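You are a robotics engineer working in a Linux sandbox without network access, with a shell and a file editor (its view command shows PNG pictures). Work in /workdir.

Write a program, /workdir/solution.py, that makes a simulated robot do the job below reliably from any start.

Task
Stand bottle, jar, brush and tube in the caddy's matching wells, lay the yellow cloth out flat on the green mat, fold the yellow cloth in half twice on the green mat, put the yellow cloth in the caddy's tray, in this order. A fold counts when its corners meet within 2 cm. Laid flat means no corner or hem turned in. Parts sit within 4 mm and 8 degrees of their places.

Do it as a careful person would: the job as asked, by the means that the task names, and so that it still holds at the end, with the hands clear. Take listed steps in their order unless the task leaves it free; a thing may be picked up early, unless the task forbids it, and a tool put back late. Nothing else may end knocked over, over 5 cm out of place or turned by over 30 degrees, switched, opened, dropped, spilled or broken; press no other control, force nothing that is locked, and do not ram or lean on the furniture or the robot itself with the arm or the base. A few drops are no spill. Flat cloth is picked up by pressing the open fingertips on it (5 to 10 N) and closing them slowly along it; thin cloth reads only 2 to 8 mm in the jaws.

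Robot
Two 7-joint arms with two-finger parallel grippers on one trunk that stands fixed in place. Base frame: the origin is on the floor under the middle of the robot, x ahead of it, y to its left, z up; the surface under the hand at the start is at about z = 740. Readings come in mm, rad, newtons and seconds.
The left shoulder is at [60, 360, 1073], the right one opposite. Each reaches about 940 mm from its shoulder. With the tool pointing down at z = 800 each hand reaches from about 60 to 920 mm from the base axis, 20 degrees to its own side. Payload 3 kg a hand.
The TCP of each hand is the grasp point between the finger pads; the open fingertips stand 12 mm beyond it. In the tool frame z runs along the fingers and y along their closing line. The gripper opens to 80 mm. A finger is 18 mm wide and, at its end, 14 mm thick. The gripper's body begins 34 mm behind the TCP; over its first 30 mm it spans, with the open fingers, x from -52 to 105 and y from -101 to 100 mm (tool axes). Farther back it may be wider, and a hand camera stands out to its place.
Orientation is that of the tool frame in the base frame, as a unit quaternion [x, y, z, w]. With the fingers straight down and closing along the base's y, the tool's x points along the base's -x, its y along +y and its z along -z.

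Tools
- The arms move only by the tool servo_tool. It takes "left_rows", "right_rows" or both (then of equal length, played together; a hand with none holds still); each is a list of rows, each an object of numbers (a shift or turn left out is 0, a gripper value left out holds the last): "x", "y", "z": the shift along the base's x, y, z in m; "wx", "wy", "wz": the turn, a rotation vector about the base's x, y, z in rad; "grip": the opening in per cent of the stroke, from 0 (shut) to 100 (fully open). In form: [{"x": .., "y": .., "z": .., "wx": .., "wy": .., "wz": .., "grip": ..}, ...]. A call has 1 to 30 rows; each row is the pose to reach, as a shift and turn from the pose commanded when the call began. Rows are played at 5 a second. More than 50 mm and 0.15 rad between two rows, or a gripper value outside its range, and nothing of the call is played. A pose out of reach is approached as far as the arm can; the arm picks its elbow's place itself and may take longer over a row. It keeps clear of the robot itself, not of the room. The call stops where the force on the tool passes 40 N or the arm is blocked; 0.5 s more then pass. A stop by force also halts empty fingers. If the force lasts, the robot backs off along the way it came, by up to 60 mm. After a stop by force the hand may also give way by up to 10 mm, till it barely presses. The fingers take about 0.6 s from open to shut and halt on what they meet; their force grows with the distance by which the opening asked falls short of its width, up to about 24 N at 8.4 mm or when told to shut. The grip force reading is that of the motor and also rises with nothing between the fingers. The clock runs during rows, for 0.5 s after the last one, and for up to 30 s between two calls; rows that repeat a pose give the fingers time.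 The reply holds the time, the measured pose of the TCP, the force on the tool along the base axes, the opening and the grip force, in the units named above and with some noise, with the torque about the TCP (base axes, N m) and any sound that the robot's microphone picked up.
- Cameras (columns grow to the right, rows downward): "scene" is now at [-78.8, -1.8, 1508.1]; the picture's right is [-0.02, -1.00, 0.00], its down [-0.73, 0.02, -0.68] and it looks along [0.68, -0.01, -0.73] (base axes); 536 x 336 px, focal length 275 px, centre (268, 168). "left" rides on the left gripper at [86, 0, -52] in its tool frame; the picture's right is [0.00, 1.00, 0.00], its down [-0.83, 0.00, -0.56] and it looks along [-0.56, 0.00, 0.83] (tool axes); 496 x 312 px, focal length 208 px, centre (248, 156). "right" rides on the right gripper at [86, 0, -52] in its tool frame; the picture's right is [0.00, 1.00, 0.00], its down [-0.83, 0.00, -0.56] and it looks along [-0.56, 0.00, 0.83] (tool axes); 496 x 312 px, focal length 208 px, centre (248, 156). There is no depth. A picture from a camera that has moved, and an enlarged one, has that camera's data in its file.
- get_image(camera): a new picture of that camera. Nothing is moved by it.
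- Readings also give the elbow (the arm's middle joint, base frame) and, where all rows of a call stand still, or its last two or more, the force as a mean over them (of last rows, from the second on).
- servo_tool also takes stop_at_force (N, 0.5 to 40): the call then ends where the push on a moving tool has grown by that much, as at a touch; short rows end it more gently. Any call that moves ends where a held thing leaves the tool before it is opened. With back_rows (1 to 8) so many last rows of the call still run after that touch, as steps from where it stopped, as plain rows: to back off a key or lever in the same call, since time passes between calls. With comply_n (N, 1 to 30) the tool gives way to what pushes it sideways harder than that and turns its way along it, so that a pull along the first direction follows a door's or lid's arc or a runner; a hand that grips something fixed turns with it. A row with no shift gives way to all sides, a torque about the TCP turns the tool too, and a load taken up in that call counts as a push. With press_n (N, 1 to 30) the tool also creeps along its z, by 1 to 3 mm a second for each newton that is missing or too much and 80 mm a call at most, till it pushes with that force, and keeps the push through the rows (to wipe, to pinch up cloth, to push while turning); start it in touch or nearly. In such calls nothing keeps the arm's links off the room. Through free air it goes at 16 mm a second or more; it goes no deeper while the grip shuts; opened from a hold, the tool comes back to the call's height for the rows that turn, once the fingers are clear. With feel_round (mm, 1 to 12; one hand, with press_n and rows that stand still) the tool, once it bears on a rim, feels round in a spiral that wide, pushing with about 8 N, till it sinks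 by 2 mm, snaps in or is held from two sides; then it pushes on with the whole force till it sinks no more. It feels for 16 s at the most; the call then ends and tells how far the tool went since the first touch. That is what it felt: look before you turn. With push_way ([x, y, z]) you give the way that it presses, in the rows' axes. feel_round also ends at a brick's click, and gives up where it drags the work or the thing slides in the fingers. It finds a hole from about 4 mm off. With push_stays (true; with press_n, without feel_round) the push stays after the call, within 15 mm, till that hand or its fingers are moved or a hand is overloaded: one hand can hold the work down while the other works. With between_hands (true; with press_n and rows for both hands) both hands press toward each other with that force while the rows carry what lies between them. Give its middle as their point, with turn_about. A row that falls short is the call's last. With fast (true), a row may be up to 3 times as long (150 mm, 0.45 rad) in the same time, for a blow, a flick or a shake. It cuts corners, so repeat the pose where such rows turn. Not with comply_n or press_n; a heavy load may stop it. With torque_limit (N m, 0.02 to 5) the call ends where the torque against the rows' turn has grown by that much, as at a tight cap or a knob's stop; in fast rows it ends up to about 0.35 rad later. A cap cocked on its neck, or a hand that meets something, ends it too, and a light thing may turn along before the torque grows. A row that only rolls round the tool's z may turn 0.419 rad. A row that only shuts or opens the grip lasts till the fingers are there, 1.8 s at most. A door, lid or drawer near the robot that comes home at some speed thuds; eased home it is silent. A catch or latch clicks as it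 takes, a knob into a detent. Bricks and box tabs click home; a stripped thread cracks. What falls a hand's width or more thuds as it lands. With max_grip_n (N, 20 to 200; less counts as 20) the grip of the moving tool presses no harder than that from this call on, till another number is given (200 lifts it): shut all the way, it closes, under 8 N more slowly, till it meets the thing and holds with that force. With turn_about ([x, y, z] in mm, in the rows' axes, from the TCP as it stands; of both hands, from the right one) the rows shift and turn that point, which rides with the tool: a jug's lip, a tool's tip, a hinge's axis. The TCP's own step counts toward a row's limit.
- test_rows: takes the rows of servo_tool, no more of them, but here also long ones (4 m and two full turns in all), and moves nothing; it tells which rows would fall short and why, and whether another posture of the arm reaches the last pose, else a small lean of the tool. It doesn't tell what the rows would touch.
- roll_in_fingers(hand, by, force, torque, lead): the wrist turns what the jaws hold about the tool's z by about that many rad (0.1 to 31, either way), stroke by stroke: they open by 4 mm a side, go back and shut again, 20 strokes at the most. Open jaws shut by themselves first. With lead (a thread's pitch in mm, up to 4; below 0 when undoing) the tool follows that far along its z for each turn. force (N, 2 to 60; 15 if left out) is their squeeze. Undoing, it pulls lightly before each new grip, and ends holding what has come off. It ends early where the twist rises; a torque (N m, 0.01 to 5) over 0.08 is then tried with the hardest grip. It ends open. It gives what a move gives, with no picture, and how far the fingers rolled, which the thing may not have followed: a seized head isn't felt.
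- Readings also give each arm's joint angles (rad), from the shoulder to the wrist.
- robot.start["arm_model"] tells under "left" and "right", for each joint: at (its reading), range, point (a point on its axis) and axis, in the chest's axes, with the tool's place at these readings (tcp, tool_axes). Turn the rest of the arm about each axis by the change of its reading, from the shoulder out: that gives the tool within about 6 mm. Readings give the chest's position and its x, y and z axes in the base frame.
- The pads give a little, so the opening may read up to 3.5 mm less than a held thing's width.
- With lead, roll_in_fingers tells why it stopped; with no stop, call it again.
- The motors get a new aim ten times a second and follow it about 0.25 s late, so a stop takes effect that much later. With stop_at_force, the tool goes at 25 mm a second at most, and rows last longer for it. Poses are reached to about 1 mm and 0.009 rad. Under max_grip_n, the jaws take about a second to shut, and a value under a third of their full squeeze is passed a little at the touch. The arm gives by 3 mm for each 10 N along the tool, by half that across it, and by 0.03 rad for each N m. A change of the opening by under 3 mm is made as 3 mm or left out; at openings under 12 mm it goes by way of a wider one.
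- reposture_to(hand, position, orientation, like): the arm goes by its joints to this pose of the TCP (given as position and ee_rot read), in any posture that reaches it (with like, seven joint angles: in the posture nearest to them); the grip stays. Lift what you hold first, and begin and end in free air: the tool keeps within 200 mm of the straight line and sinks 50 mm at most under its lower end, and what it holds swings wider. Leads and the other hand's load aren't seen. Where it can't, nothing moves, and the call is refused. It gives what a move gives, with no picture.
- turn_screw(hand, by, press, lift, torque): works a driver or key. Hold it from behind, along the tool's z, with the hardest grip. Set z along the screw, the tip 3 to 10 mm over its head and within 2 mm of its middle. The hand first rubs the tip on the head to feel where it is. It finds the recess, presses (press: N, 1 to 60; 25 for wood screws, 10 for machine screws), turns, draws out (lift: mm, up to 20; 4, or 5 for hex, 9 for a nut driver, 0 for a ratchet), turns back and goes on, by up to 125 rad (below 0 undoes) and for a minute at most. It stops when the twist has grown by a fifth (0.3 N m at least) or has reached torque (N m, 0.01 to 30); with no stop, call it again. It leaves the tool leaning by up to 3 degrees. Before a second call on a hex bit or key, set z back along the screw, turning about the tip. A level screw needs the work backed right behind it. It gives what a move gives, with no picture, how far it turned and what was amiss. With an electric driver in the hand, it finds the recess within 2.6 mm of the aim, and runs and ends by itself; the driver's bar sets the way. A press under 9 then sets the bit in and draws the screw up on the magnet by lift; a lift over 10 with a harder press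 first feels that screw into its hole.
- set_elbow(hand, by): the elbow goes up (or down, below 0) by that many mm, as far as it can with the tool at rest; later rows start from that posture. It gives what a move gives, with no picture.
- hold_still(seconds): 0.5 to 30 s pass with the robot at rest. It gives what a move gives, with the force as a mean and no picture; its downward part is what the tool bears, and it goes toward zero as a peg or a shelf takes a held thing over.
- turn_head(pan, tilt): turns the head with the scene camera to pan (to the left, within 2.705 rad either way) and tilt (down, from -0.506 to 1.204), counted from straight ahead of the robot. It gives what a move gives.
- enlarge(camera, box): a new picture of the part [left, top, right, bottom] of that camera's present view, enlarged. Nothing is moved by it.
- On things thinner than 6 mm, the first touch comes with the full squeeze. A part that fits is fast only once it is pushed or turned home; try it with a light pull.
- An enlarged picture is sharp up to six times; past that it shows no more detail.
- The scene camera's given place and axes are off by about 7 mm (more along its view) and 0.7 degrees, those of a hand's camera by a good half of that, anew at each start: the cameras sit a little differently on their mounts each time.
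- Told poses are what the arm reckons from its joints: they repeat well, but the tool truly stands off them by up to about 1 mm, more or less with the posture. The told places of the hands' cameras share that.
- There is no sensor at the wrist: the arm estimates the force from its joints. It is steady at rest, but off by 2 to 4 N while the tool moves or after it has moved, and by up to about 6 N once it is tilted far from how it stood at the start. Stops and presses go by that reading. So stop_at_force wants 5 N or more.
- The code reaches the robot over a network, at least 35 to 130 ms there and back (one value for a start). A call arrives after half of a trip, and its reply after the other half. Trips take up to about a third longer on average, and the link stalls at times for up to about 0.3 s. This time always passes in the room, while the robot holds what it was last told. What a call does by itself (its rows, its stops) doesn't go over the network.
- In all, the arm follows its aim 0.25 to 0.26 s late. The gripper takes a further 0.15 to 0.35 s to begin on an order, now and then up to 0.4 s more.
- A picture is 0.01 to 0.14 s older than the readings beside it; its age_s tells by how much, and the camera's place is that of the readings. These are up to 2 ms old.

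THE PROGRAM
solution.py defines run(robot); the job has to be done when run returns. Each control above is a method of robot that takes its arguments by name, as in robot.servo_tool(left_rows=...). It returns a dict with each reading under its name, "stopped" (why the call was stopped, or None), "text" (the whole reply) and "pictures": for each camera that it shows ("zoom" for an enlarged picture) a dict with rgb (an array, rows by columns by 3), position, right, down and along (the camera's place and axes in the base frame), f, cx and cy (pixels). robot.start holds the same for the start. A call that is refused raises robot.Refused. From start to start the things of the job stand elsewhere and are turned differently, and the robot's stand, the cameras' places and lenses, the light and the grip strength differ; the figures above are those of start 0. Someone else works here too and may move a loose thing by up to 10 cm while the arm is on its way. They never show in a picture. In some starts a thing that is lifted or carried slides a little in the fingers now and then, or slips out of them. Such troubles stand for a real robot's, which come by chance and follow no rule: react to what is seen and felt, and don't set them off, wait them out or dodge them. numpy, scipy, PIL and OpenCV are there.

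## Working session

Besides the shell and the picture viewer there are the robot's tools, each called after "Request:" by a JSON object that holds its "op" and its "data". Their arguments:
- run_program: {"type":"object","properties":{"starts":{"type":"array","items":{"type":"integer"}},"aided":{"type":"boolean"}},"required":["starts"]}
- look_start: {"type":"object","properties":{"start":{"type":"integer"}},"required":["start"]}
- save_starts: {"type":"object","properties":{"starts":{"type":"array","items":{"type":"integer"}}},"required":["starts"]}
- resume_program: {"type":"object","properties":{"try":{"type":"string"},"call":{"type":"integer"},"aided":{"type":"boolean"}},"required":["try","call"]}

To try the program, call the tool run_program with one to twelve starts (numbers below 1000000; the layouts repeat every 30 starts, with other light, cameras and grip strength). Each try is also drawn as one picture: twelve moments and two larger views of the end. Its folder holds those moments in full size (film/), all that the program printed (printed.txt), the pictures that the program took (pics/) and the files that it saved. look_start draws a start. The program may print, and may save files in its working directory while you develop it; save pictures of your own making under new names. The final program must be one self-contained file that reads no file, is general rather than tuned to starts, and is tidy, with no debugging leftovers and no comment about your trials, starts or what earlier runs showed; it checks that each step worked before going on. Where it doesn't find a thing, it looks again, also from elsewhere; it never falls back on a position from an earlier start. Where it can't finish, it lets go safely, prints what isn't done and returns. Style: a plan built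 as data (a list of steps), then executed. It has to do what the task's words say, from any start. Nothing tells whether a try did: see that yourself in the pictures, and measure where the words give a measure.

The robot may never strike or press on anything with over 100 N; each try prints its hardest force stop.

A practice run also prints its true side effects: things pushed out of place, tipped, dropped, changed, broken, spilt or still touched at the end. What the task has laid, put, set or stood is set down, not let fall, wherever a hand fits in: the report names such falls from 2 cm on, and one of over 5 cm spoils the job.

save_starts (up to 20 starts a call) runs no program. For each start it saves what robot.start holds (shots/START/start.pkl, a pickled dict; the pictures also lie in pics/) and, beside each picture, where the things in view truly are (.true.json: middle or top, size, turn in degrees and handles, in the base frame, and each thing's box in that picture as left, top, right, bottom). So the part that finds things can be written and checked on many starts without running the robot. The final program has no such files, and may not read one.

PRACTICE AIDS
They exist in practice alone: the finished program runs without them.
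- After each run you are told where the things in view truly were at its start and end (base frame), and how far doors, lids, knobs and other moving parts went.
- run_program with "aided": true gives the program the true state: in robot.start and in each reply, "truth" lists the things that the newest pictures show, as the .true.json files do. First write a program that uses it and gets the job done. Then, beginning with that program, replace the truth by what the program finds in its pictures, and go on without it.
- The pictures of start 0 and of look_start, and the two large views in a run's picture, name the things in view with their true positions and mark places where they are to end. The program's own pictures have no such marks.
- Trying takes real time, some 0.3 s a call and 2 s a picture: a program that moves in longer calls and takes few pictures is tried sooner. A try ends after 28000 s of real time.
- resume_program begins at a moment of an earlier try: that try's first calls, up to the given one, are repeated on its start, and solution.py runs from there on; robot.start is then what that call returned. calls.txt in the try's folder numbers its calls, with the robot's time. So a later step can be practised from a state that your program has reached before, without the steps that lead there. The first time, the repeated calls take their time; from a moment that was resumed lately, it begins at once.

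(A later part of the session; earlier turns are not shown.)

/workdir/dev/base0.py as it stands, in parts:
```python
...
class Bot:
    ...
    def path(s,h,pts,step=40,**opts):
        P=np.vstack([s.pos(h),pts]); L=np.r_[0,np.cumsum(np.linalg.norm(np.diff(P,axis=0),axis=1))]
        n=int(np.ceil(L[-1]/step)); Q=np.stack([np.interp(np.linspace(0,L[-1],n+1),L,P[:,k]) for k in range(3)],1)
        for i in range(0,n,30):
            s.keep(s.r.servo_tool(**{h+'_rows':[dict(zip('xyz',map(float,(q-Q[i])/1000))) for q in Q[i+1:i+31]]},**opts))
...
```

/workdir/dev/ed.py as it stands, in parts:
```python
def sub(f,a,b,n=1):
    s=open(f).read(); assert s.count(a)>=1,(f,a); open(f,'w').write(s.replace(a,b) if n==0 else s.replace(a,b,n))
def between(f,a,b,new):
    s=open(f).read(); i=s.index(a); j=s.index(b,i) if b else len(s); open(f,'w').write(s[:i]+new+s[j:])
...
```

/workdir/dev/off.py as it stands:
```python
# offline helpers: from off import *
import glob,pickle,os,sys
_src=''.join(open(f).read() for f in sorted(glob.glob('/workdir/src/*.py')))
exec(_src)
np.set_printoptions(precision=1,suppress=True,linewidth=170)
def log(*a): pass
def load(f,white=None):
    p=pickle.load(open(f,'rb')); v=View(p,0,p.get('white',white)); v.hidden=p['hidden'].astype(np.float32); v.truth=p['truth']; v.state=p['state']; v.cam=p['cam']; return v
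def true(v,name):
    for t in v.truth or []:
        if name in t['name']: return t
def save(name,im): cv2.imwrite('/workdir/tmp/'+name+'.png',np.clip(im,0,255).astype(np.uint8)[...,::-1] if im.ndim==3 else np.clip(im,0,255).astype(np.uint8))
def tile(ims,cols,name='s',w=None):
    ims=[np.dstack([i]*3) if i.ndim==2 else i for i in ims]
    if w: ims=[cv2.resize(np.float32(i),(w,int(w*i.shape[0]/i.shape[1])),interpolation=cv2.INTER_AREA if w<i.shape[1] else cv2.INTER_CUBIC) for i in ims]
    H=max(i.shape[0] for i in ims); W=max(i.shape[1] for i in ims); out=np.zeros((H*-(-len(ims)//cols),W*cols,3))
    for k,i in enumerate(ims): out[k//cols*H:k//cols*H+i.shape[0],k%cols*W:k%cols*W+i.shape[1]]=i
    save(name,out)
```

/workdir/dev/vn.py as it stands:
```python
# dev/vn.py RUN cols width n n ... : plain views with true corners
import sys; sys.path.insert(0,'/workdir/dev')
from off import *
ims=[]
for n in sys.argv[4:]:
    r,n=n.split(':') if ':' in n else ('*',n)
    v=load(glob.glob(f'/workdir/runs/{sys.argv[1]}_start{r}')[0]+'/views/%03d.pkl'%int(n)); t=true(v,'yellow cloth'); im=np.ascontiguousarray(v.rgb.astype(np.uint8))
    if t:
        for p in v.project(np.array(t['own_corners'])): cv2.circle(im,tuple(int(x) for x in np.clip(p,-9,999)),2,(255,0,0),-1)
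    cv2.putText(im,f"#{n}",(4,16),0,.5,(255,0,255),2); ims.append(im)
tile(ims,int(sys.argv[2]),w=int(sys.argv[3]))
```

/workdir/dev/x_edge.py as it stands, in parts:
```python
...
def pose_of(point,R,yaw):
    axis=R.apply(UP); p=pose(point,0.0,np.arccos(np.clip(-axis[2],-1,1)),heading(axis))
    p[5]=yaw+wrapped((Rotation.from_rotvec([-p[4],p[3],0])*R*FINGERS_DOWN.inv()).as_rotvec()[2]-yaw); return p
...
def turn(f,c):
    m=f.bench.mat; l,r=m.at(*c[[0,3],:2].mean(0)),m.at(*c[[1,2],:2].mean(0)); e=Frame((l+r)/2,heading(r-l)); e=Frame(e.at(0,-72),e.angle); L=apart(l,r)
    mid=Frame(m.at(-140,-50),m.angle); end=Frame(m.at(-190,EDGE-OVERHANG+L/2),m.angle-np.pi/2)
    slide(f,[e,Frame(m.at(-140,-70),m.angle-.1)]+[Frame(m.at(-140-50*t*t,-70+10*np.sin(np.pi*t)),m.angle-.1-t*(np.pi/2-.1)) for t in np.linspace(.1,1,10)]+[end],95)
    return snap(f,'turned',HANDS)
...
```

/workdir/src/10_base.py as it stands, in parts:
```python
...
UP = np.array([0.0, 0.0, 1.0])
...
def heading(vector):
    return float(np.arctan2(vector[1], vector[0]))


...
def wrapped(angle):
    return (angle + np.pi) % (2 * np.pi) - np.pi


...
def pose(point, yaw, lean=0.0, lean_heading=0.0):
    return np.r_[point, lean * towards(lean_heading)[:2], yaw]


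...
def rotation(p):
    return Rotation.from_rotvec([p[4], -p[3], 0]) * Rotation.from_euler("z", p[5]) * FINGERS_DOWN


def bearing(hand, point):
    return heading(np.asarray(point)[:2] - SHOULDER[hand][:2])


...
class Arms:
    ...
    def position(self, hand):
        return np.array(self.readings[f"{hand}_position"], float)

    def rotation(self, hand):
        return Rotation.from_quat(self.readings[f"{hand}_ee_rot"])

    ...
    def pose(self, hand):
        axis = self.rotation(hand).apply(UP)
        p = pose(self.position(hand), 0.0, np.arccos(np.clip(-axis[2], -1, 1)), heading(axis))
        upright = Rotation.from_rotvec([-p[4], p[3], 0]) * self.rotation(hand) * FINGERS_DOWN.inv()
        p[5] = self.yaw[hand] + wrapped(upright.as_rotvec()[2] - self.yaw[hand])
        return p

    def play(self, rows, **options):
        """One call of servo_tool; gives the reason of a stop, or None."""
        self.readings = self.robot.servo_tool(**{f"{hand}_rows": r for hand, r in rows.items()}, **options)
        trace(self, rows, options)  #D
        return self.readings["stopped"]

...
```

Request:
{"op": "resume_program", "data": {"try": "051_start4", "call": 143, "aided": true}}

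```text
start 4: the program ran to its end; ended at 243 s after 36 calls; force stops 0; side effects: none; picture: runs/052_start4/film.png
truly, at the start (base frame, mm): alcohol bottle middle [477.0, 152.0, 788.0], turned -45.0 degrees; flux jar middle [481.0, 7.0, 765.0], turned -45.0 degrees; dusting brush middle [407.0, 74.0, 783.0], turned -45.0 degrees; swab tube middle [548.0, 81.0, 778.0], turned -45.0 degrees; yellow cloth middle [819.0, -204.0, 758.0], its own corners [[892.0, -138.0, 741.0], [866.0, -225.0, 741.0], [788.0, -258.0, 744.0], [729.0, -131.0, 741.0]], 21% lying open; green mat top [827.0, -191.0, 740.0], turned -45.0 degrees; caddy's tray top [481.0, 78.0, 744.0], turned -45.0 degrees; cleaning caddy middle [506.0, 103.0, 751.0], turned -45.0 degrees
truly, at the end (base frame, mm): alcohol bottle middle [477.0, 152.0, 788.0], turned -45.0 degrees; flux jar middle [481.0, 7.0, 765.0], turned -45.0 degrees; dusting brush middle [407.0, 74.0, 783.0], turned -45.0 degrees; swab tube middle [548.0, 81.0, 778.0], turned -44.0 degrees; yellow cloth middle [636.0, -123.0, 745.0], its own corners [[734.0, -120.0, 744.0], [732.0, -119.0, 745.0], [734.0, -125.0, 746.0], [730.0, -125.0, 751.0]], 26% lying open; green mat top [827.0, -191.0, 740.0], turned -45.0 degrees; caddy's tray top [481.0, 78.0, 744.0], turned -45.0 degrees; cleaning caddy middle [506.0, 103.0, 751.0], turned -45.0 degrees
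211.6 start #0 [[-119, -223, -15], [-117, -227, -7], [-117, 64, 5], [-119, 61, 6]] top 10.0 w 79.8 80.0
218.5 under #2 [[-118, -221, -15], [-117, -226, -7], [-117, 64, 5], [-119, 61, 6]] top 10.0 w 59.8 60.1
220.0 raised #4 [[-120, -225, 12], [-120, -223, 20], [-117, 64, 5], [-119, 61, 6]] top 28.0 w 59.8 60.1
222.3 shut #6 [[-121, -226, 13], [-117, -226, 15], [-121, 63, 5], [-122, 60, 6]] top 17.0 w 3.4 4.0
226.2 apex #8 [[-120, -181, 156], [-117, -180, 155], [-116, -30, 5], [-117, -33, 6]] top 161.0 w 3.4 2.9
 held 15.5 15.5 -133.23 -12.23
230.7 down #10 [[-120, -43, 32], [-116, -42, 31], [-115, -18, 5], [-118, -18, 6]] top 34.0 w 3.6 3.1
233.4 over #12 [[-115, -22, 10], [-112, -19, 7], [-115, -16, 4], [-118, -16, 5]] top 20.0 w 46.0 46.2
236.5 folded #14 [[-115, -22, 11], [-112, -19, 6], [-116, -16, 4], [-118, -16, 5]] top 16.0 w 46.0 46.2
243.3 top #15 [[-115, -22, 11], [-112, -19, 6], [-116, -16, 4], [-118, -16, 5]] top 16.0 w 79.8 80.0
```

```bash
cd /workdir; python dev/vn.py 052 4 400 1 2 3 4 5 6 7 8 9 10 11 12 13 14 15
```

```text
(no output)
```

View /workdir/tmp/s.png

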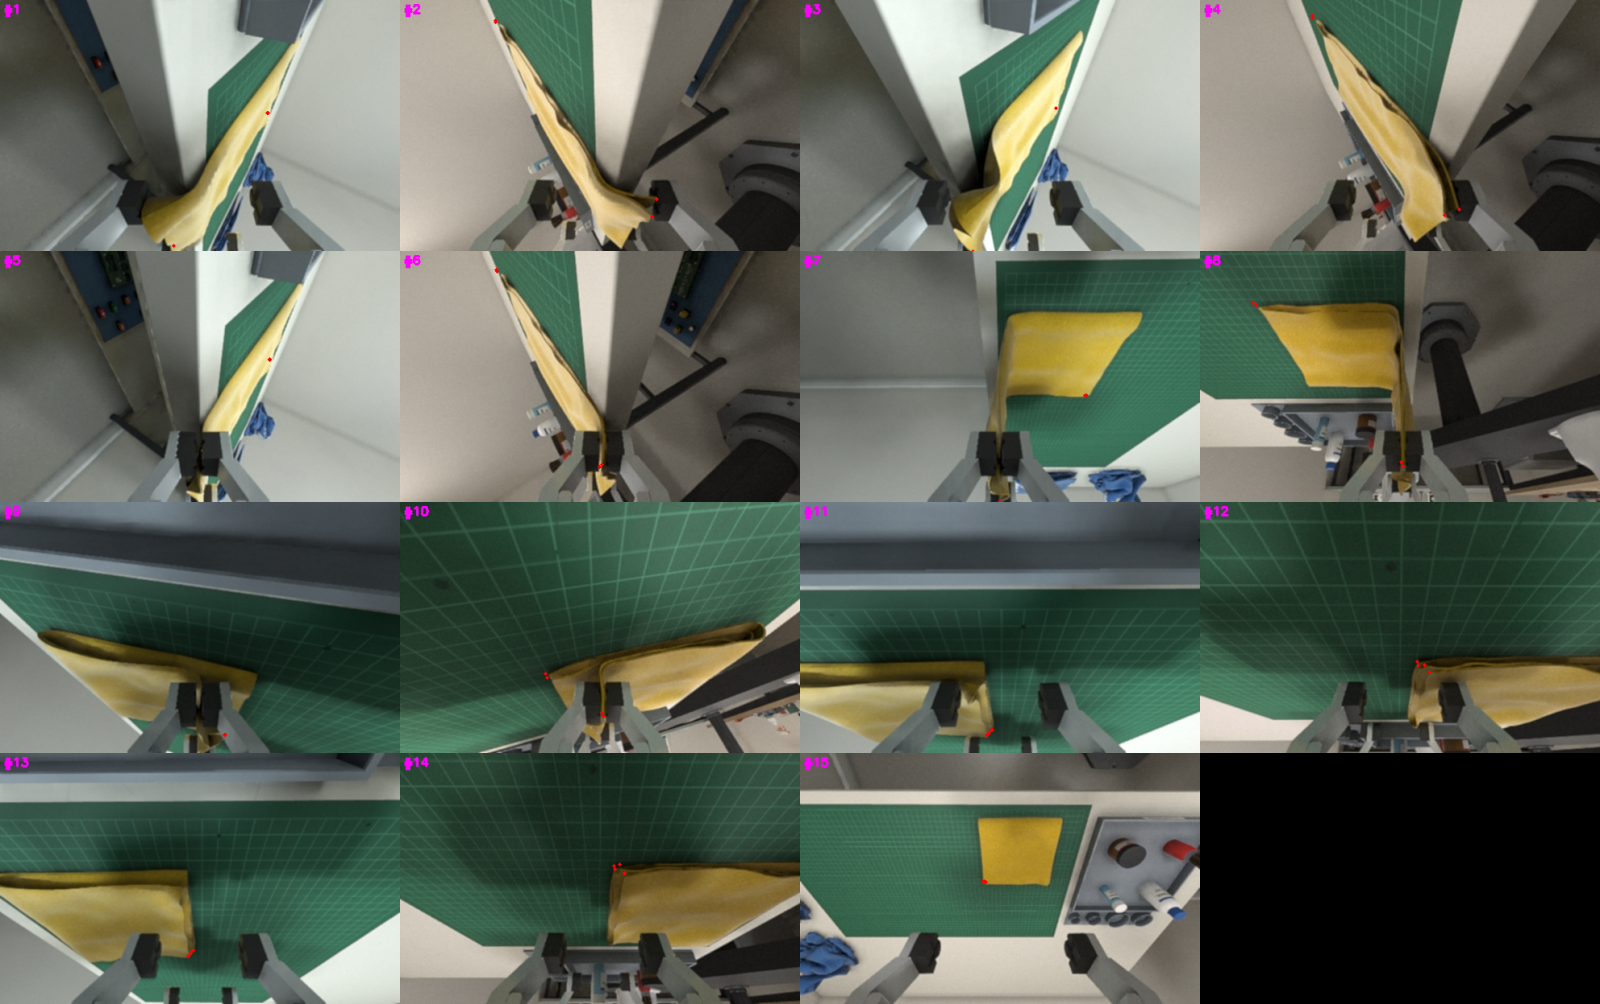

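```bash
cd /workdir && mkdir -p dev/old/ctx12 && cp src/*.py dev/old/ctx12/ && grep -E " (8|9) +l" runs/05[12]_start4/trace.txt | cut -c1-260; cat dev/ed.py; python - <<'EOF'
import sys; sys.path.insert(0,'/workdir/dev')
from ed import *
# base
sub(B,'''def bearing(hand, point):''','''def pose_of(point, turn, yaw):
    """The pose with that rotation, and with a yaw near the given one."""
    axis = turn.apply(UP)
    p = pose(point, 0.0, np.arccos(np.clip(-axis[2], -1, 1)), heading(axis))
    p[5] = yaw + wrapped((rotation(p).inv() * turn).as_rotvec()[2] * -1 - yaw)
    return p


def bearing(hand, point):''')
sub(B,"(rotation(p).inv() * turn).as_rotvec()[2] * -1 - yaw","(turn.inv() * rotation(p)).as_rotvec()[2] - yaw")
between(B,'''        axis = self.rotation(hand).apply(UP)
''','''    def play(self''','''        return pose_of(self.position(hand), self.rotation(hand), self.yaw[hand])

''')
EOF
sed -n '/def pose(self, hand)/,/def jaws/p' src/10_base.py
```

```text
runs/051_start4/trace.txt:184.6 8  l [476.0, -152.0, 750.9] F[-1.0, 1.8, 4.2] w2.1 g8.9 r [656.2, -333.4, 749.8] F[0.5, -0.7, 0.2] w2.9 g6.1 
runs/051_start4/trace.txt:196.0 9  l [618.4, 2.4, 760.4] F[0.5, -0.1, -0.2] w45.8 g0.0 r [807.1, -170.6, 759.0] F[1.3, -1.3, -1.3] w46.2 g0.0 
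runs/052_start4/trace.txt:222.3 8  l [490.7, -167.6, 750.2] F[-0.1, 0.5, 0.3] w3.4 g4.7 r [581.8, -257.0, 751.1] F[1.4, -0.3, 3.4] w4.0 g9.2 
runs/052_start4/trace.txt:233.4 9  l [643.6, -16.5, 765.0] F[-2.4, -0.3, 0.5] w46.0 g0.0 r [733.8, -106.6, 764.8] F[1.1, -0.5, -2.3] w46.2 g0.0 
def sub(f,a,b,n=1):
    s=open(f).read(); assert s.count(a)>=1,(f,a); open(f,'w').write(s.replace(a,b) if n==0 else s.replace(a,b,n))
def between(f,a,b,new):
    s=open(f).read(); i=s.index(a); j=s.index(b,i) if b else len(s); open(f,'w').write(s[:i]+new+s[j:])
B,S,I,H,K,F,R=['/workdir/src/'+n for n in('10_base.py','20_see.py','30_items.py','40_shape.py','50_hold.py','60_fold.py','90_run.py')]
    def pose(self, hand):
        return pose_of(self.position(hand), self.rotation(hand), self.yaw[hand])

    def play(self, rows, **options):
        """One call of servo_tool; gives the reason of a stop, or None."""
        self.readings = self.robot.servo_tool(**{f"{hand}_rows": r for hand, r in rows.items()}, **options)
        trace(self, rows, options)  #D
        return self.readings["stopped"]

    def jaws(self, openings, **options):
```

```bash
cd /workdir && wc -l src/*.py dev/x_edge.py && cat src/10_base.py
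```

```text
   385 src/10_base.py
   307 src/20_see.py
   396 src/30_items.py
   157 src/40_shape.py
   305 src/50_hold.py
   341 src/60_fold.py
    70 src/90_run.py
    86 dev/x_edge.py
  2047 total
"""Stands four things in a caddy's wells, then spreads a cloth on a mat, folds it twice and lays it in the tray.

Lengths are in mm and angles in rad, in the base frame. A pose is (x, y, z, lean x, lean y, yaw): the fingers
point down, are turned by the yaw (0: closing along y, camera towards the robot) and then lean that way.
"""
from contextlib import suppress
from dataclasses import dataclass, replace
from functools import cached_property, partial
from itertools import islice, product
from typing import Callable

import cv2
import numpy as np
from scipy import ndimage, optimize
from scipy.spatial.transform import Rotation

LEFT, RIGHT = "left", "right"
HANDS = (LEFT, RIGHT)
OTHER = {LEFT: RIGHT, RIGHT: LEFT}
UP = np.array([0.0, 0.0, 1.0])
TABLE = 740.0
FINGERTIP = 12.0
STROKE = 80.0
SHOULDER = {LEFT: np.array([60.0, 360.0, 1073.0]), RIGHT: np.array([60.0, -360.0, 1073.0])}
PARKING = {LEFT: (450.0, 400.0, 1050.0), RIGHT: (480.0, -450.0, 1050.0)}
YAW_RANGE = {LEFT: (-3.45, 1.9), RIGHT: (-1.9, 3.45)}
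FINGERS_DOWN = Rotation.from_quat([0, 1, 0, 0])


class Setback(Exception):
    """A step went otherwise than meant; it may be tried again."""


# ---------------------------------------------------------------- geometry

def unit(vector):
    return np.asarray(vector, float) / (np.linalg.norm(vector, axis=-1, keepdims=True) + 1e-9)


def heading(vector):
    return float(np.arctan2(vector[1], vector[0]))


def towards(angle):
    return np.array([np.cos(angle), np.sin(angle), 0.0])


def wrapped(angle):
    return (angle + np.pi) % (2 * np.pi) - np.pi


def level(point, z):
    return np.array([point[0], point[1], z], float)


def apart(a, b):
    """The distance of two points as seen from above."""
    return float(np.hypot(a[0] - b[0], a[1] - b[1]))


def pose(point, yaw, lean=0.0, lean_heading=0.0):
    return np.r_[point, lean * towards(lean_heading)[:2], yaw]


def shifted(p, shift):
    return np.r_[p[:3] + shift, p[3:]]


def rotation(p):
    return Rotation.from_rotvec([p[4], -p[3], 0]) * Rotation.from_euler("z", p[5]) * FINGERS_DOWN


def pose_of(point, turn, yaw):
    """The pose with that rotation, and with a yaw near the given one."""
    axis = turn.apply(UP)
    p = pose(point, 0.0, np.arccos(np.clip(-axis[2], -1, 1)), heading(axis))
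    p[5] = yaw + wrapped((turn.inv() * rotation(p)).as_rotvec()[2] - yaw)
    return p


def bearing(hand, point):
    return heading(np.asarray(point)[:2] - SHOULDER[hand][:2])


def within_reach(hand, p, spare=19.0):
    """The wrist lies 207 mm behind the TCP and 88 mm to its side, at most 719 mm from the shoulder."""
    axis = rotation(p).apply(UP)
    arm = p[:3] - 207 * axis - SHOULDER[hand]
    along = arm @ axis
    return np.hypot(np.linalg.norm(arm - along * axis) - 88, along) < 719 - spare


def reaching(hand, p):
    """The pose, with the fingers leant away from the shoulder as little as the arm needs to get there."""
    for lean in np.arange(0, 1.2, 0.03):
        leant = p + pose(np.zeros(3), 0.0, lean, bearing(hand, p))
        if within_reach(hand, leant):
            return leant
    raise Setback(f"a place is beyond the reach of the {hand} hand")


def yaw_choices(hand, point, yaw, period=2 * np.pi):
    """The turns that equal the yaw up to the period and that the wrist can make at this point."""
    low, high = bearing(hand, point) + np.array(YAW_RANGE[hand])
    return [y for y in yaw + period * np.arange(-5, 6) if low <= y <= high]


@dataclass
class Frame:
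    """A level frame: u runs along its heading, v to the left of that, heights count from the table."""
    origin: np.ndarray
    angle: float

    @property
    def u(self):
        return towards(self.angle)

    @property
    def v(self):
        return towards(self.angle + np.pi / 2)

    def at(self, u, v, height=0.0):
        u, v, height = (np.asarray(a, float)[..., None] for a in (u, v, height))
        return level(self.origin, TABLE) + u * self.u + v * self.v + height * UP

    def local(self, point):
        offset = np.asarray(point)[..., :2] - self.origin[:2]
        return np.stack([offset @ self.u[:2], offset @ self.v[:2]], -1)


# ---------------------------------------------------------------- arms

class Arms:
    """Moves the hands along paths of poses and keeps the newest readings."""

    def __init__(self, robot):
        self.robot = robot
        self.readings = robot.start
        self.yaw = {hand: 0.0 for hand in HANDS}
        self.grip_limit = 200

    def position(self, hand):
        return np.array(self.readings[f"{hand}_position"], float)

    def rotation(self, hand):
        return Rotation.from_quat(self.readings[f"{hand}_ee_rot"])

    def width(self, hand):
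        return self.readings[f"{hand}_gripper_width"]

    def squeeze(self, hand):
        return self.readings[f"{hand}_grip_force"]

    def force(self, hand):
        return np.array(self.readings[f"{hand}_wrist_force"], float)

    def height(self, hand):
        return self.position(hand)[2] - TABLE

    def span(self):
        return apart(*map(self.position, HANDS))

    def holds(self, hand):
        return self.width(hand) > 0.7 and self.squeeze(hand) > 2

    def pose(self, hand):
        return pose_of(self.position(hand), self.rotation(hand), self.yaw[hand])

    def play(self, rows, **options):
        """One call of servo_tool; gives the reason of a stop, or None."""
        self.readings = self.robot.servo_tool(**{f"{hand}_rows": r for hand, r in rows.items()}, **options)
        trace(self, rows, options)  #D
        return self.readings["stopped"]

    def jaws(self, openings, **options):
        """Goes through the openings (mm; one or a list for each hand) without moving the arms."""
        return self.play({hand: [{"grip": float(100 * w / STROKE)} for w in np.atleast_1d(widths)]
                          for hand, widths in openings.items()}, **options)

    def rest(self, seconds):
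        self.readings = self.robot.hold_still(seconds=seconds)

    def is_twisted(self, hand):
        """Whether the upper arm or the forearm has rolled far from the plain posture."""
        angles = self.readings[f"{hand}_joint angles"]
        return abs(angles[2]) > 0.45 or abs(angles[4]) > 1.5

    def reposture(self, hand, p):
        """Takes an arm to a pose by its joints, in the plain posture if there is one. Only in free air."""
        plain = [bearing(hand, p), 0.0, 0.0, 2.1, 0.0, 1.0, float(bearing(hand, p) - p[5])]
        with suppress(self.robot.Refused):
            self.readings = self.robot.reposture_to(hand=hand, position=p[:3].tolist(),
                                                    orientation=rotation(p).as_quat().tolist(), like=plain)
            self.yaw[hand] = p[5]
        log(" unwound", hand, self.readings["time"], np.array(self.readings[f"{hand}_joint angles"]))  #D

    def unwind(self, hand):
        if self.is_twisted(hand):
            self.reposture(hand, self.pose(hand))

    def move(self, paths, step=45.0, gently=False, dwell=0, opening=None, may_stop=False, **options):
        """Leads each hand through its poses, by at most step mm a row. Gives the reason of a stop, or None."""
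        ways = {hand: np.vstack([self.pose(hand), np.atleast_2d(path)]) for hand, path in paths.items()}
        costs = np.max([[self._rows_needed(a, b, step) for a, b in zip(way, way[1:])] for way in ways.values()], 0)
        marks = np.r_[0, np.cumsum(costs)]
        count = int(np.ceil(marks[-1])) + (3 if gently else 0)
        speeds = np.minimum(np.minimum(np.arange(count) + 1, count - np.arange(count)), 4 if gently else 1)
        times = marks[-1] * np.r_[0, np.cumsum(speeds) / speeds.sum(), [1] * dwell]
        samples = {hand: np.stack([np.interp(times, marks, column) for column in way.T], 1)
                   for hand, way in ways.items()}
        return self.follow(samples, opening, may_stop, **options)

    def follow(self, samples, opening=None, may_stop=False, **options):
        """Plays one row for each pose but the first, which is where the hand stands."""
        for first in range(0, max(map(len, samples.values())) - 1, 30):
            parts = {hand: np.array(poses[first:first + 31]) for hand, poses in samples.items()}
            stop = self.play({hand: [self._row(poses[0], p, (opening or {}).get(hand)) for p in poses[1:]]
                              for hand, poses in parts.items()}, **options)
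            for hand, poses in parts.items():
                self._follow_yaw(hand, poses)
            if stop and may_stop:
                return stop
            if stop or not all(self._is_at(hand, poses[-1]) for hand, poses in parts.items()):
                raise Setback(stop or "an arm fell short of its aim")
        return None

    def shift(self, hands, shift, **options):
        return self.move({hand: shifted(self.pose(hand), shift) for hand in hands}, **options)

    def _is_at(self, hand, p):
        turn = (self.rotation(hand) * rotation(p).inv()).magnitude()
        return np.linalg.norm(self.position(hand) - p[:3]) < 12 and turn < 0.1

    def _follow_yaw(self, hand, poses):
        misfits = [np.linalg.norm(p[:3] - self.position(hand))
                   + 300 * (self.rotation(hand) * rotation(p).inv()).magnitude() for p in poses]
        self.yaw[hand] = poses[int(np.argmin(misfits)), 5]

    @staticmethod
    def _rows_needed(a, b, step):
        turn = 20 * max((rotation(p + (b - a) / 20) * rotation(p).inv()).magnitude() for p in (a, (a + b) / 2, b))
        return max(np.linalg.norm(b[:3] - a[:3]) / step, turn / 0.14, 1e-3)

    @staticmethod
    def _row(start, p, opening):
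        change = np.r_[(p[:3] - start[:3]) / 1000, (rotation(p) * rotation(start).inv()).as_rotvec()]
        row = dict(zip(("x", "y", "z", "wx", "wy", "wz"), map(float, change)))
        if opening is not None:
            row["grip"] = float(100 * opening / STROKE)
        return row


# ---------------------------------------------------------------- pictures

class View:
    """A picture with its camera."""

    def __init__(self, picture, shift=0.0, white=None):
        self.rgb = np.asarray(picture["rgb"], np.float32)
        self.white = self._brightest_tone() if white is None else white
        self.position = np.array(picture["position"], float) + shift
        self.axes = np.array([picture["right"], picture["down"], picture["along"]], float)
        self.focal = picture["f"]
        self.centre = np.array([picture["cx"], picture["cy"]], float)
        self.hidden = np.zeros(self.rgb.shape[:2], np.float32)

    def _brightest_tone(self):
        light = self.rgb.sum(2)
        low, high = np.percentile(light, [85, 97])
        return np.median(self.rgb[(light >= low) & (light <= high)], 0)

    @cached_property
    def tones(self):
        """Logarithms, against white, of each pixel's lightness, of red over green and of blue over green."""
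        r, g, b = np.moveaxis(np.log((cv2.GaussianBlur(self.rgb, (0, 0), 0.6) + 6) / (self.white + 6)), -1, 0)
        return np.dstack([(r + g + b) / 3, r - g, b - g]).astype(np.float32)

    def likeness(self, tone):
        """How well each pixel fits a tone, from 0 to 1."""
        shaded, lit, spread = np.array(tone, np.float32)
        offset, way = (self.tones - shaded) / spread, (lit - shaded) / spread
        nearest = np.clip(offset @ way / (way @ way), 0, 1)[..., None] * way
        return np.exp(-0.5 * ((offset - nearest) ** 2).sum(2))

    def project(self, points):
        seen = (np.asarray(points, float) - self.position) @ self.axes.T
        return self.centre + self.focal * seen[..., :2] / np.maximum(seen[..., 2:], 1.0)

    def rays(self, pixels):
        slopes = (np.asarray(pixels, float) - self.centre) / self.focal
        return np.concatenate([slopes, np.ones_like(slopes[..., :1])], -1) @ self.axes

    def on_level(self, pixels, z):
        rays = self.rays(pixels)
        return self.position + rays * (z - self.position[2]) / rays[..., 2:]

    def sample(self, image, points, outside=0.0):
        """The image's values where a grid of points shows in it."""
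        pixels = (self.project(points) - 0.5).astype(np.float32)
        return cv2.remap(image, pixels[..., 0], pixels[..., 1], cv2.INTER_LINEAR, borderValue=(outside,) * 4)

    def hide(self, points):
        """Marks what lies behind the hull of the points as not shown."""
        if ((points - self.position) @ self.axes[2]).min() > 20:
            cv2.fillConvexPoly(self.hidden, cv2.convexHull(self.project(points).astype(np.int32)), 1.0)

    def shows(self, points):
        return self.sample(self.hidden, points, outside=1.0) < 0.01


class Grid:
    """A square raster in a level frame, for pictures that are redrawn as seen from straight above."""

    def __init__(self, frame, half, cell):
        self.frame, self.cell = frame, cell
        self.steps = np.arange(-half, half + cell / 2, cell)

    def points(self, height):
        return self.frame.at(*np.meshgrid(self.steps, self.steps), height)

    def place(self, column_row, height=0.0):
        u, v = np.moveaxis(self.steps[0] + self.cell * np.asarray(column_row, float), -1, 0)
        return self.frame.at(u, v, height)


class Cameras:
    """Takes pictures, and corrects each hand camera's place by where it sees the finger pads."""

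    PADS_APART = 94.0
    PADS_MIDDLE = np.array([-2.6, 0.2, 3.6])

    def __init__(self, arms):
        self.arms = arms
        self.error = {hand: np.zeros(3) for hand in HANDS}
        self.white = {}

    def look(self, camera, around=None):
        """A picture; enlarged to the given points, if there are any."""
        shift = self.arms.rotation(camera).apply(self.error[camera]) if camera in HANDS else 0.0
        view = View(self.arms.robot.get_image(camera=camera)["pictures"][camera], shift, self.white.get(camera))
        if around is not None:
            pixels, size = view.project(around), view.rgb.shape[1::-1]
            box = np.r_[np.clip(pixels.min(0), 0, np.subtract(size, 20)), np.clip(pixels.max(0), 20, size)]
            reply = self.arms.robot.enlarge(camera=camera, box=[int(b) for b in box])
            view = View(reply["pictures"]["zoom"], shift, view.white)
        for hand in HANDS:
            self._hide_fingers(view, hand)
        keep(self.arms, camera, view)  #D
        return view

    def calibrate(self, hand):
        """The jaws have to be open, before a ground that is lighter than the pads, with the table in view."""
        self.error[hand] = np.zeros(3)
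        self.white.pop(hand, None)
        view = self.look(hand)
        light = cv2.GaussianBlur(view.rgb.max(2), (0, 0), 0.7)
        middles, areas = [], []
        for left, right in ((95, 200), (296, 400)):
            part = light[190:305, left:right]
            dark = ndimage.binary_opening(part < 1.3 * np.percentile(part, 5) + 22, np.ones((3, 3)))
            rows, columns = np.nonzero(largest_patch(dark))
            middles.append([columns.mean() + left + 0.5, rows.mean() + 190.5])
            areas.append(len(rows))
        rays = view.rays(middles)
        seen = view.position + rays.mean(0) * self.PADS_APART / np.linalg.norm(rays[0] - rays[1])
        error = self.PADS_MIDDLE - self.arms.rotation(hand).inv().apply(seen - self.arms.position(hand))
        shapes = np.array(areas) / (middles[1][0] - middles[0][0]) ** 2
        log("error", hand, error, shapes * 1000)  #D
        if np.linalg.norm(error) > 22 or shapes.min() < 0.034 or shapes.max() > 0.05:
            raise Setback(f"the {hand} camera does not show the finger pads clearly")
        self.error[hand], self.white[hand] = error, view.white

    def _hide_fingers(self, view, hand):
        gap = self.arms.width(hand) / 2
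        for side in (-1, 1):
            tip = [(x, side * (gap + y), FINGERTIP + 2) for x in (-11, 11) for y in (-2, 17)]
            root = [(x, side * (gap + y), -30) for x in (-20, 24) for y in (-2, 40)]
            view.hide(self.arms.position(hand) + self.arms.rotation(hand).apply(tip + root))


def largest_patch(mask):
    labels, count = ndimage.label(mask)
    return labels == 1 + np.argmax(np.bincount(labels.ravel(), minlength=2)[1:]) if count else mask
```

```bash
cd /workdir && cat dev/x_edge.py
```

```text
# edge grasp study (aided)
EDGE=-207.
def snap(f,tag,cams=()):
    f.arms.robot.get_image(camera='scene'); t=true('yellow cloth')
    for c in cams: f.cameras.look(c); t=true('yellow cloth') or t
    if not t: log(tag,'unseen'); return None
    c=np.array(t['own_corners']); c=np.c_[f.bench.mat.local(c),c[:,2]-740]
    if 'order' not in DBG:
        m=c[:,:2].mean(0); DBG['order']=np.argsort([(np.arctan2(*(p[:2]-m)[::-1])+np.pi)%(2*np.pi) for p in c])
    c=c[DBG['order']]; log(f.arms.readings['time'],tag,'#%d'%DBG['n'],c.round().astype(int).tolist(),'top',t['top_z']-740,'w',*[f.arms.width(h) for h in HANDS]); return c
def setup(robot):
    robot=Spy(robot); b=Bench(robot); DBG['bench']=b; robot.get_image(camera='scene')
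    t=_true('green mat') or dict(top=MAT); b.mat=Frame(np.array(t['top'],float),-np.pi/4); b.mat_half=np.array([310,185.]); b.caddy=Frame(b.mat.at(-435,-54),b.mat.angle)
    b.bodies={i:Body(i,b.caddy.at(*i.well,FLOOR),UP) for i in ITEMS}
    for h in HANDS: b.arms.yaw[h]=b.arms.pose(h)[5]
    return Folding(b)
def side_yaw(hand,angle): return angle+(0 if hand==LEFT else np.pi)
def slide(f,frames,half,opening=80.,leans=(0,0),press=6.,step=10):
    """frames: of the middle between the hands"""
    A=f.arms
    def P(h,fr,z): y=side_yaw(h,fr.angle); return reaching(h,pose(fr.at(SIDEWAYS[h]*half,0,z),y,leans[h==RIGHT],y))
    f.bench.travel({h:P(h,frames[0],45) for h in HANDS},dict.fromkeys(HANDS,opening))
    A.move({h:P(h,frames[0],22) for h in HANDS},step=8,stop_at_force=15,may_stop=True)
    A.jaws({h:[opening]*6 for h in HANDS},press_n=press)
    z={h:A.height(h) for h in HANDS}; log(' pressed',z)
    A.move({h:[P(h,fr,z[h]) for fr in frames[1:]] for h in HANDS},step=step,gently=True,press_n=press)
    log(' slid',[A.height(h).round(1) for h in HANDS],[A.force(h).tolist() for h in HANDS])
    A.shift(HANDS,40*UP,step=15)
def pose_of(point,R,yaw):
    axis=R.apply(UP); p=pose(point,0.0,np.arccos(np.clip(-axis[2],-1,1)),heading(axis))
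    p[5]=yaw+wrapped((Rotation.from_rotvec([-p[4],p[3],0])*R*FINGERS_DOWN.inv()).as_rotvec()[2]-yaw); return p
def tip_pose(f,h,u,v,z,lean,w=0.,apart_=0.):
    """the near finger's inner tip edge at that place"""
    m=f.bench.mat; y=side_yaw(h,m.angle); R=Rotation.from_rotvec(lean*m.u)*rotation(pose(np.zeros(3),y,apart_,y))
    ax=R.apply([0,1,0]); ax=ax*np.sign(ax@m.v)
    return pose_of(m.at(u,v,z)-FINGERTIP*R.apply(UP)+w/2*ax,R,y)
def rows(f,poses,openings,**o):
    """poses: {hand: list}, one row each"""
    A=f.arms; st={h:A.pose(h) for h in poses}
    r=A.play({h:[A._row(st[h],p,w) for p,w in zip(poses[h],openings)] for h in poses},**o)
    if r: raise Setback(r)
OVERHANG=19.; GV=-4.; GZ=3.; LEAN=1.0; UNDER=(-6,-22); LAY=-.25; APEX=(150,-180,140)
def grasp_hem(f,U,ap=(0,0),cams=HANDS):
    A=f.arms; lean=LEAN; T=lambda v,z,l,w:{h:tip_pose(f,h,U[h],EDGE+v,z,l,w,ap[h==RIGHT]) for h in HANDS}
    way=lambda *a:{h:[T(*x)[h] for x in a] for h in HANDS}
    A.move(way((-50,70,.2,60),(-50,10,lean,60),(-45,UNDER[1],lean,60)),step=25,opening=dict.fromkeys(HANDS,60))
    A.move(way((*UNDER,lean,60)),step=12,stop_at_force=15); snap(f,'under',cams)
    A.move(way((GV,GZ,lean,60)),step=8); snap(f,'raised',cams)
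    ws=[48,36,24,14,8,3,0,0]; rows(f,way(*[(GV,GZ,lean,w) for w in ws]),ws)
    return snap(f,'shut',cams)
def fold_over(f,U,c,near,far,ap=(0,0),cams=HANDS,base=3):
    A=f.arms; T=lambda U,V,z,l,w:{h:tip_pose(f,h,U[h],V[h],z,l,w,ap[h==RIGHT]) for h in HANDS}
    way=lambda *a:{h:[T(*x)[h] for x in a] for h in HANDS}; both=lambda v:dict.fromkeys(HANDS,v)
    A.move(way((U,both(EDGE+GV),55,.6,0),(U,both(EDGE+GV),APEX[0],.25,0),(U,both(APEX[1]),APEX[2],0,0)),step=15,gently=True); c=snap(f,'apex',cams)
    s={h:c[near[h],2].mean()-APEX[2] for h in HANDS}; du={h:U[h]-c[near[h],0].mean() for h in HANDS}; log(' held',*s.values(),*du.values())
    V={h:c[far[h],1].mean()-s[h] for h in HANDS}; shift=np.mean([c[far[h],0].mean()+du[h]-U[h] for h in HANDS]); U={h:U[h]+shift for h in HANDS}
    A.move(way((U,{h:V[h]-45 for h in HANDS},55,LAY*.8,0),(U,V,base+6,LAY,0)),step=12,gently=True); c=snap(f,'down',cams)
    S=np.mean(list(s.values()))
    st=[(-3,6,LAY,10),(-6,7,LAY/2,22),(-8,10,0,36),(-8,.8*S+3,0,46),(-8,.8*S+3,0,46),(-1,.8*S+2,0,46),(.35*S,.65*S+2,0,46),(.7*S,.45*S+2,0,46),(S+2,5,0,46)]
    rows(f,way(*[(U,{h:V[h]+v for h in HANDS},base+z,l,w) for v,z,l,w in st]),[x[3] for x in st]); snap(f,'over',cams)
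    A.jaws({h:[46]*6 for h in HANDS},press_n=6.); A.shift(HANDS,45*UP,step=15)
    return snap(f,'folded',cams)
def top_view(f):
    f.bench.park(LEFT); m=f.bench.mat; f.bench.travel({RIGHT:pose(m.at(-150,-150,260),m.angle+np.pi/2)}); return snap(f,'top',[RIGHT])
def first(f):
    m=f.bench.mat; c=snap(f,'flat'); a,b=m.at(*c[0,:2]),m.at(*c[1,:2]); e=Frame((a+b)/2,heading(b-a)); half=apart(a,b)/2-16
    slide(f,[Frame(e.at(0,92),e.angle),Frame(m.at(-150,EDGE-OVERHANG+92),m.angle)],half); c=snap(f,'slid')
    U={LEFT:c[0,0]+14,RIGHT:c[1,0]-14}; c=grasp_hem(f,U)
    return fold_over(f,U,c,{LEFT:[0],RIGHT:[1]},{LEFT:[3],RIGHT:[2]})
def turn(f,c):
    m=f.bench.mat; l,r=m.at(*c[[0,3],:2].mean(0)),m.at(*c[[1,2],:2].mean(0)); e=Frame((l+r)/2,heading(r-l)); e=Frame(e.at(0,-72),e.angle); L=apart(l,r)
    mid=Frame(m.at(-140,-50),m.angle); end=Frame(m.at(-190,EDGE-OVERHANG+L/2),m.angle-np.pi/2)
    slide(f,[e,Frame(m.at(-140,-70),m.angle-.1)]+[Frame(m.at(-140-50*t*t,-70+10*np.sin(np.pi*t)),m.angle-.1-t*(np.pi/2-.1)) for t in np.linspace(.1,1,10)]+[end],95)
    return snap(f,'turned',HANDS)
def run(robot):
    f=setup(robot)
    try: EXPERIMENT(f)
    except Setback as e: setback('x',e)
    print(''.join(l for l in open('log.txt') if 'TRUE' not in l))
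MAT=[827,-191,740]
def EXPERIMENT(f): c=first(f); turn(f,c); top_view(f)
def second(f,c,ap=(.2,.3)):
    o=np.argsort(c[:,1]); near,far=list(o[:2]),list(o[2:]); u=c[near,0].max()
    U={LEFT:u-145+10,RIGHT:u-14}; grasp_hem(f,U,ap)
    return fold_over(f,U,c,dict.fromkeys(HANDS,near),dict.fromkeys(HANDS,far),ap,base=8)
def EXPERIMENT(f): c=snap(f,'start'); second(f,c); top_view(f)
```

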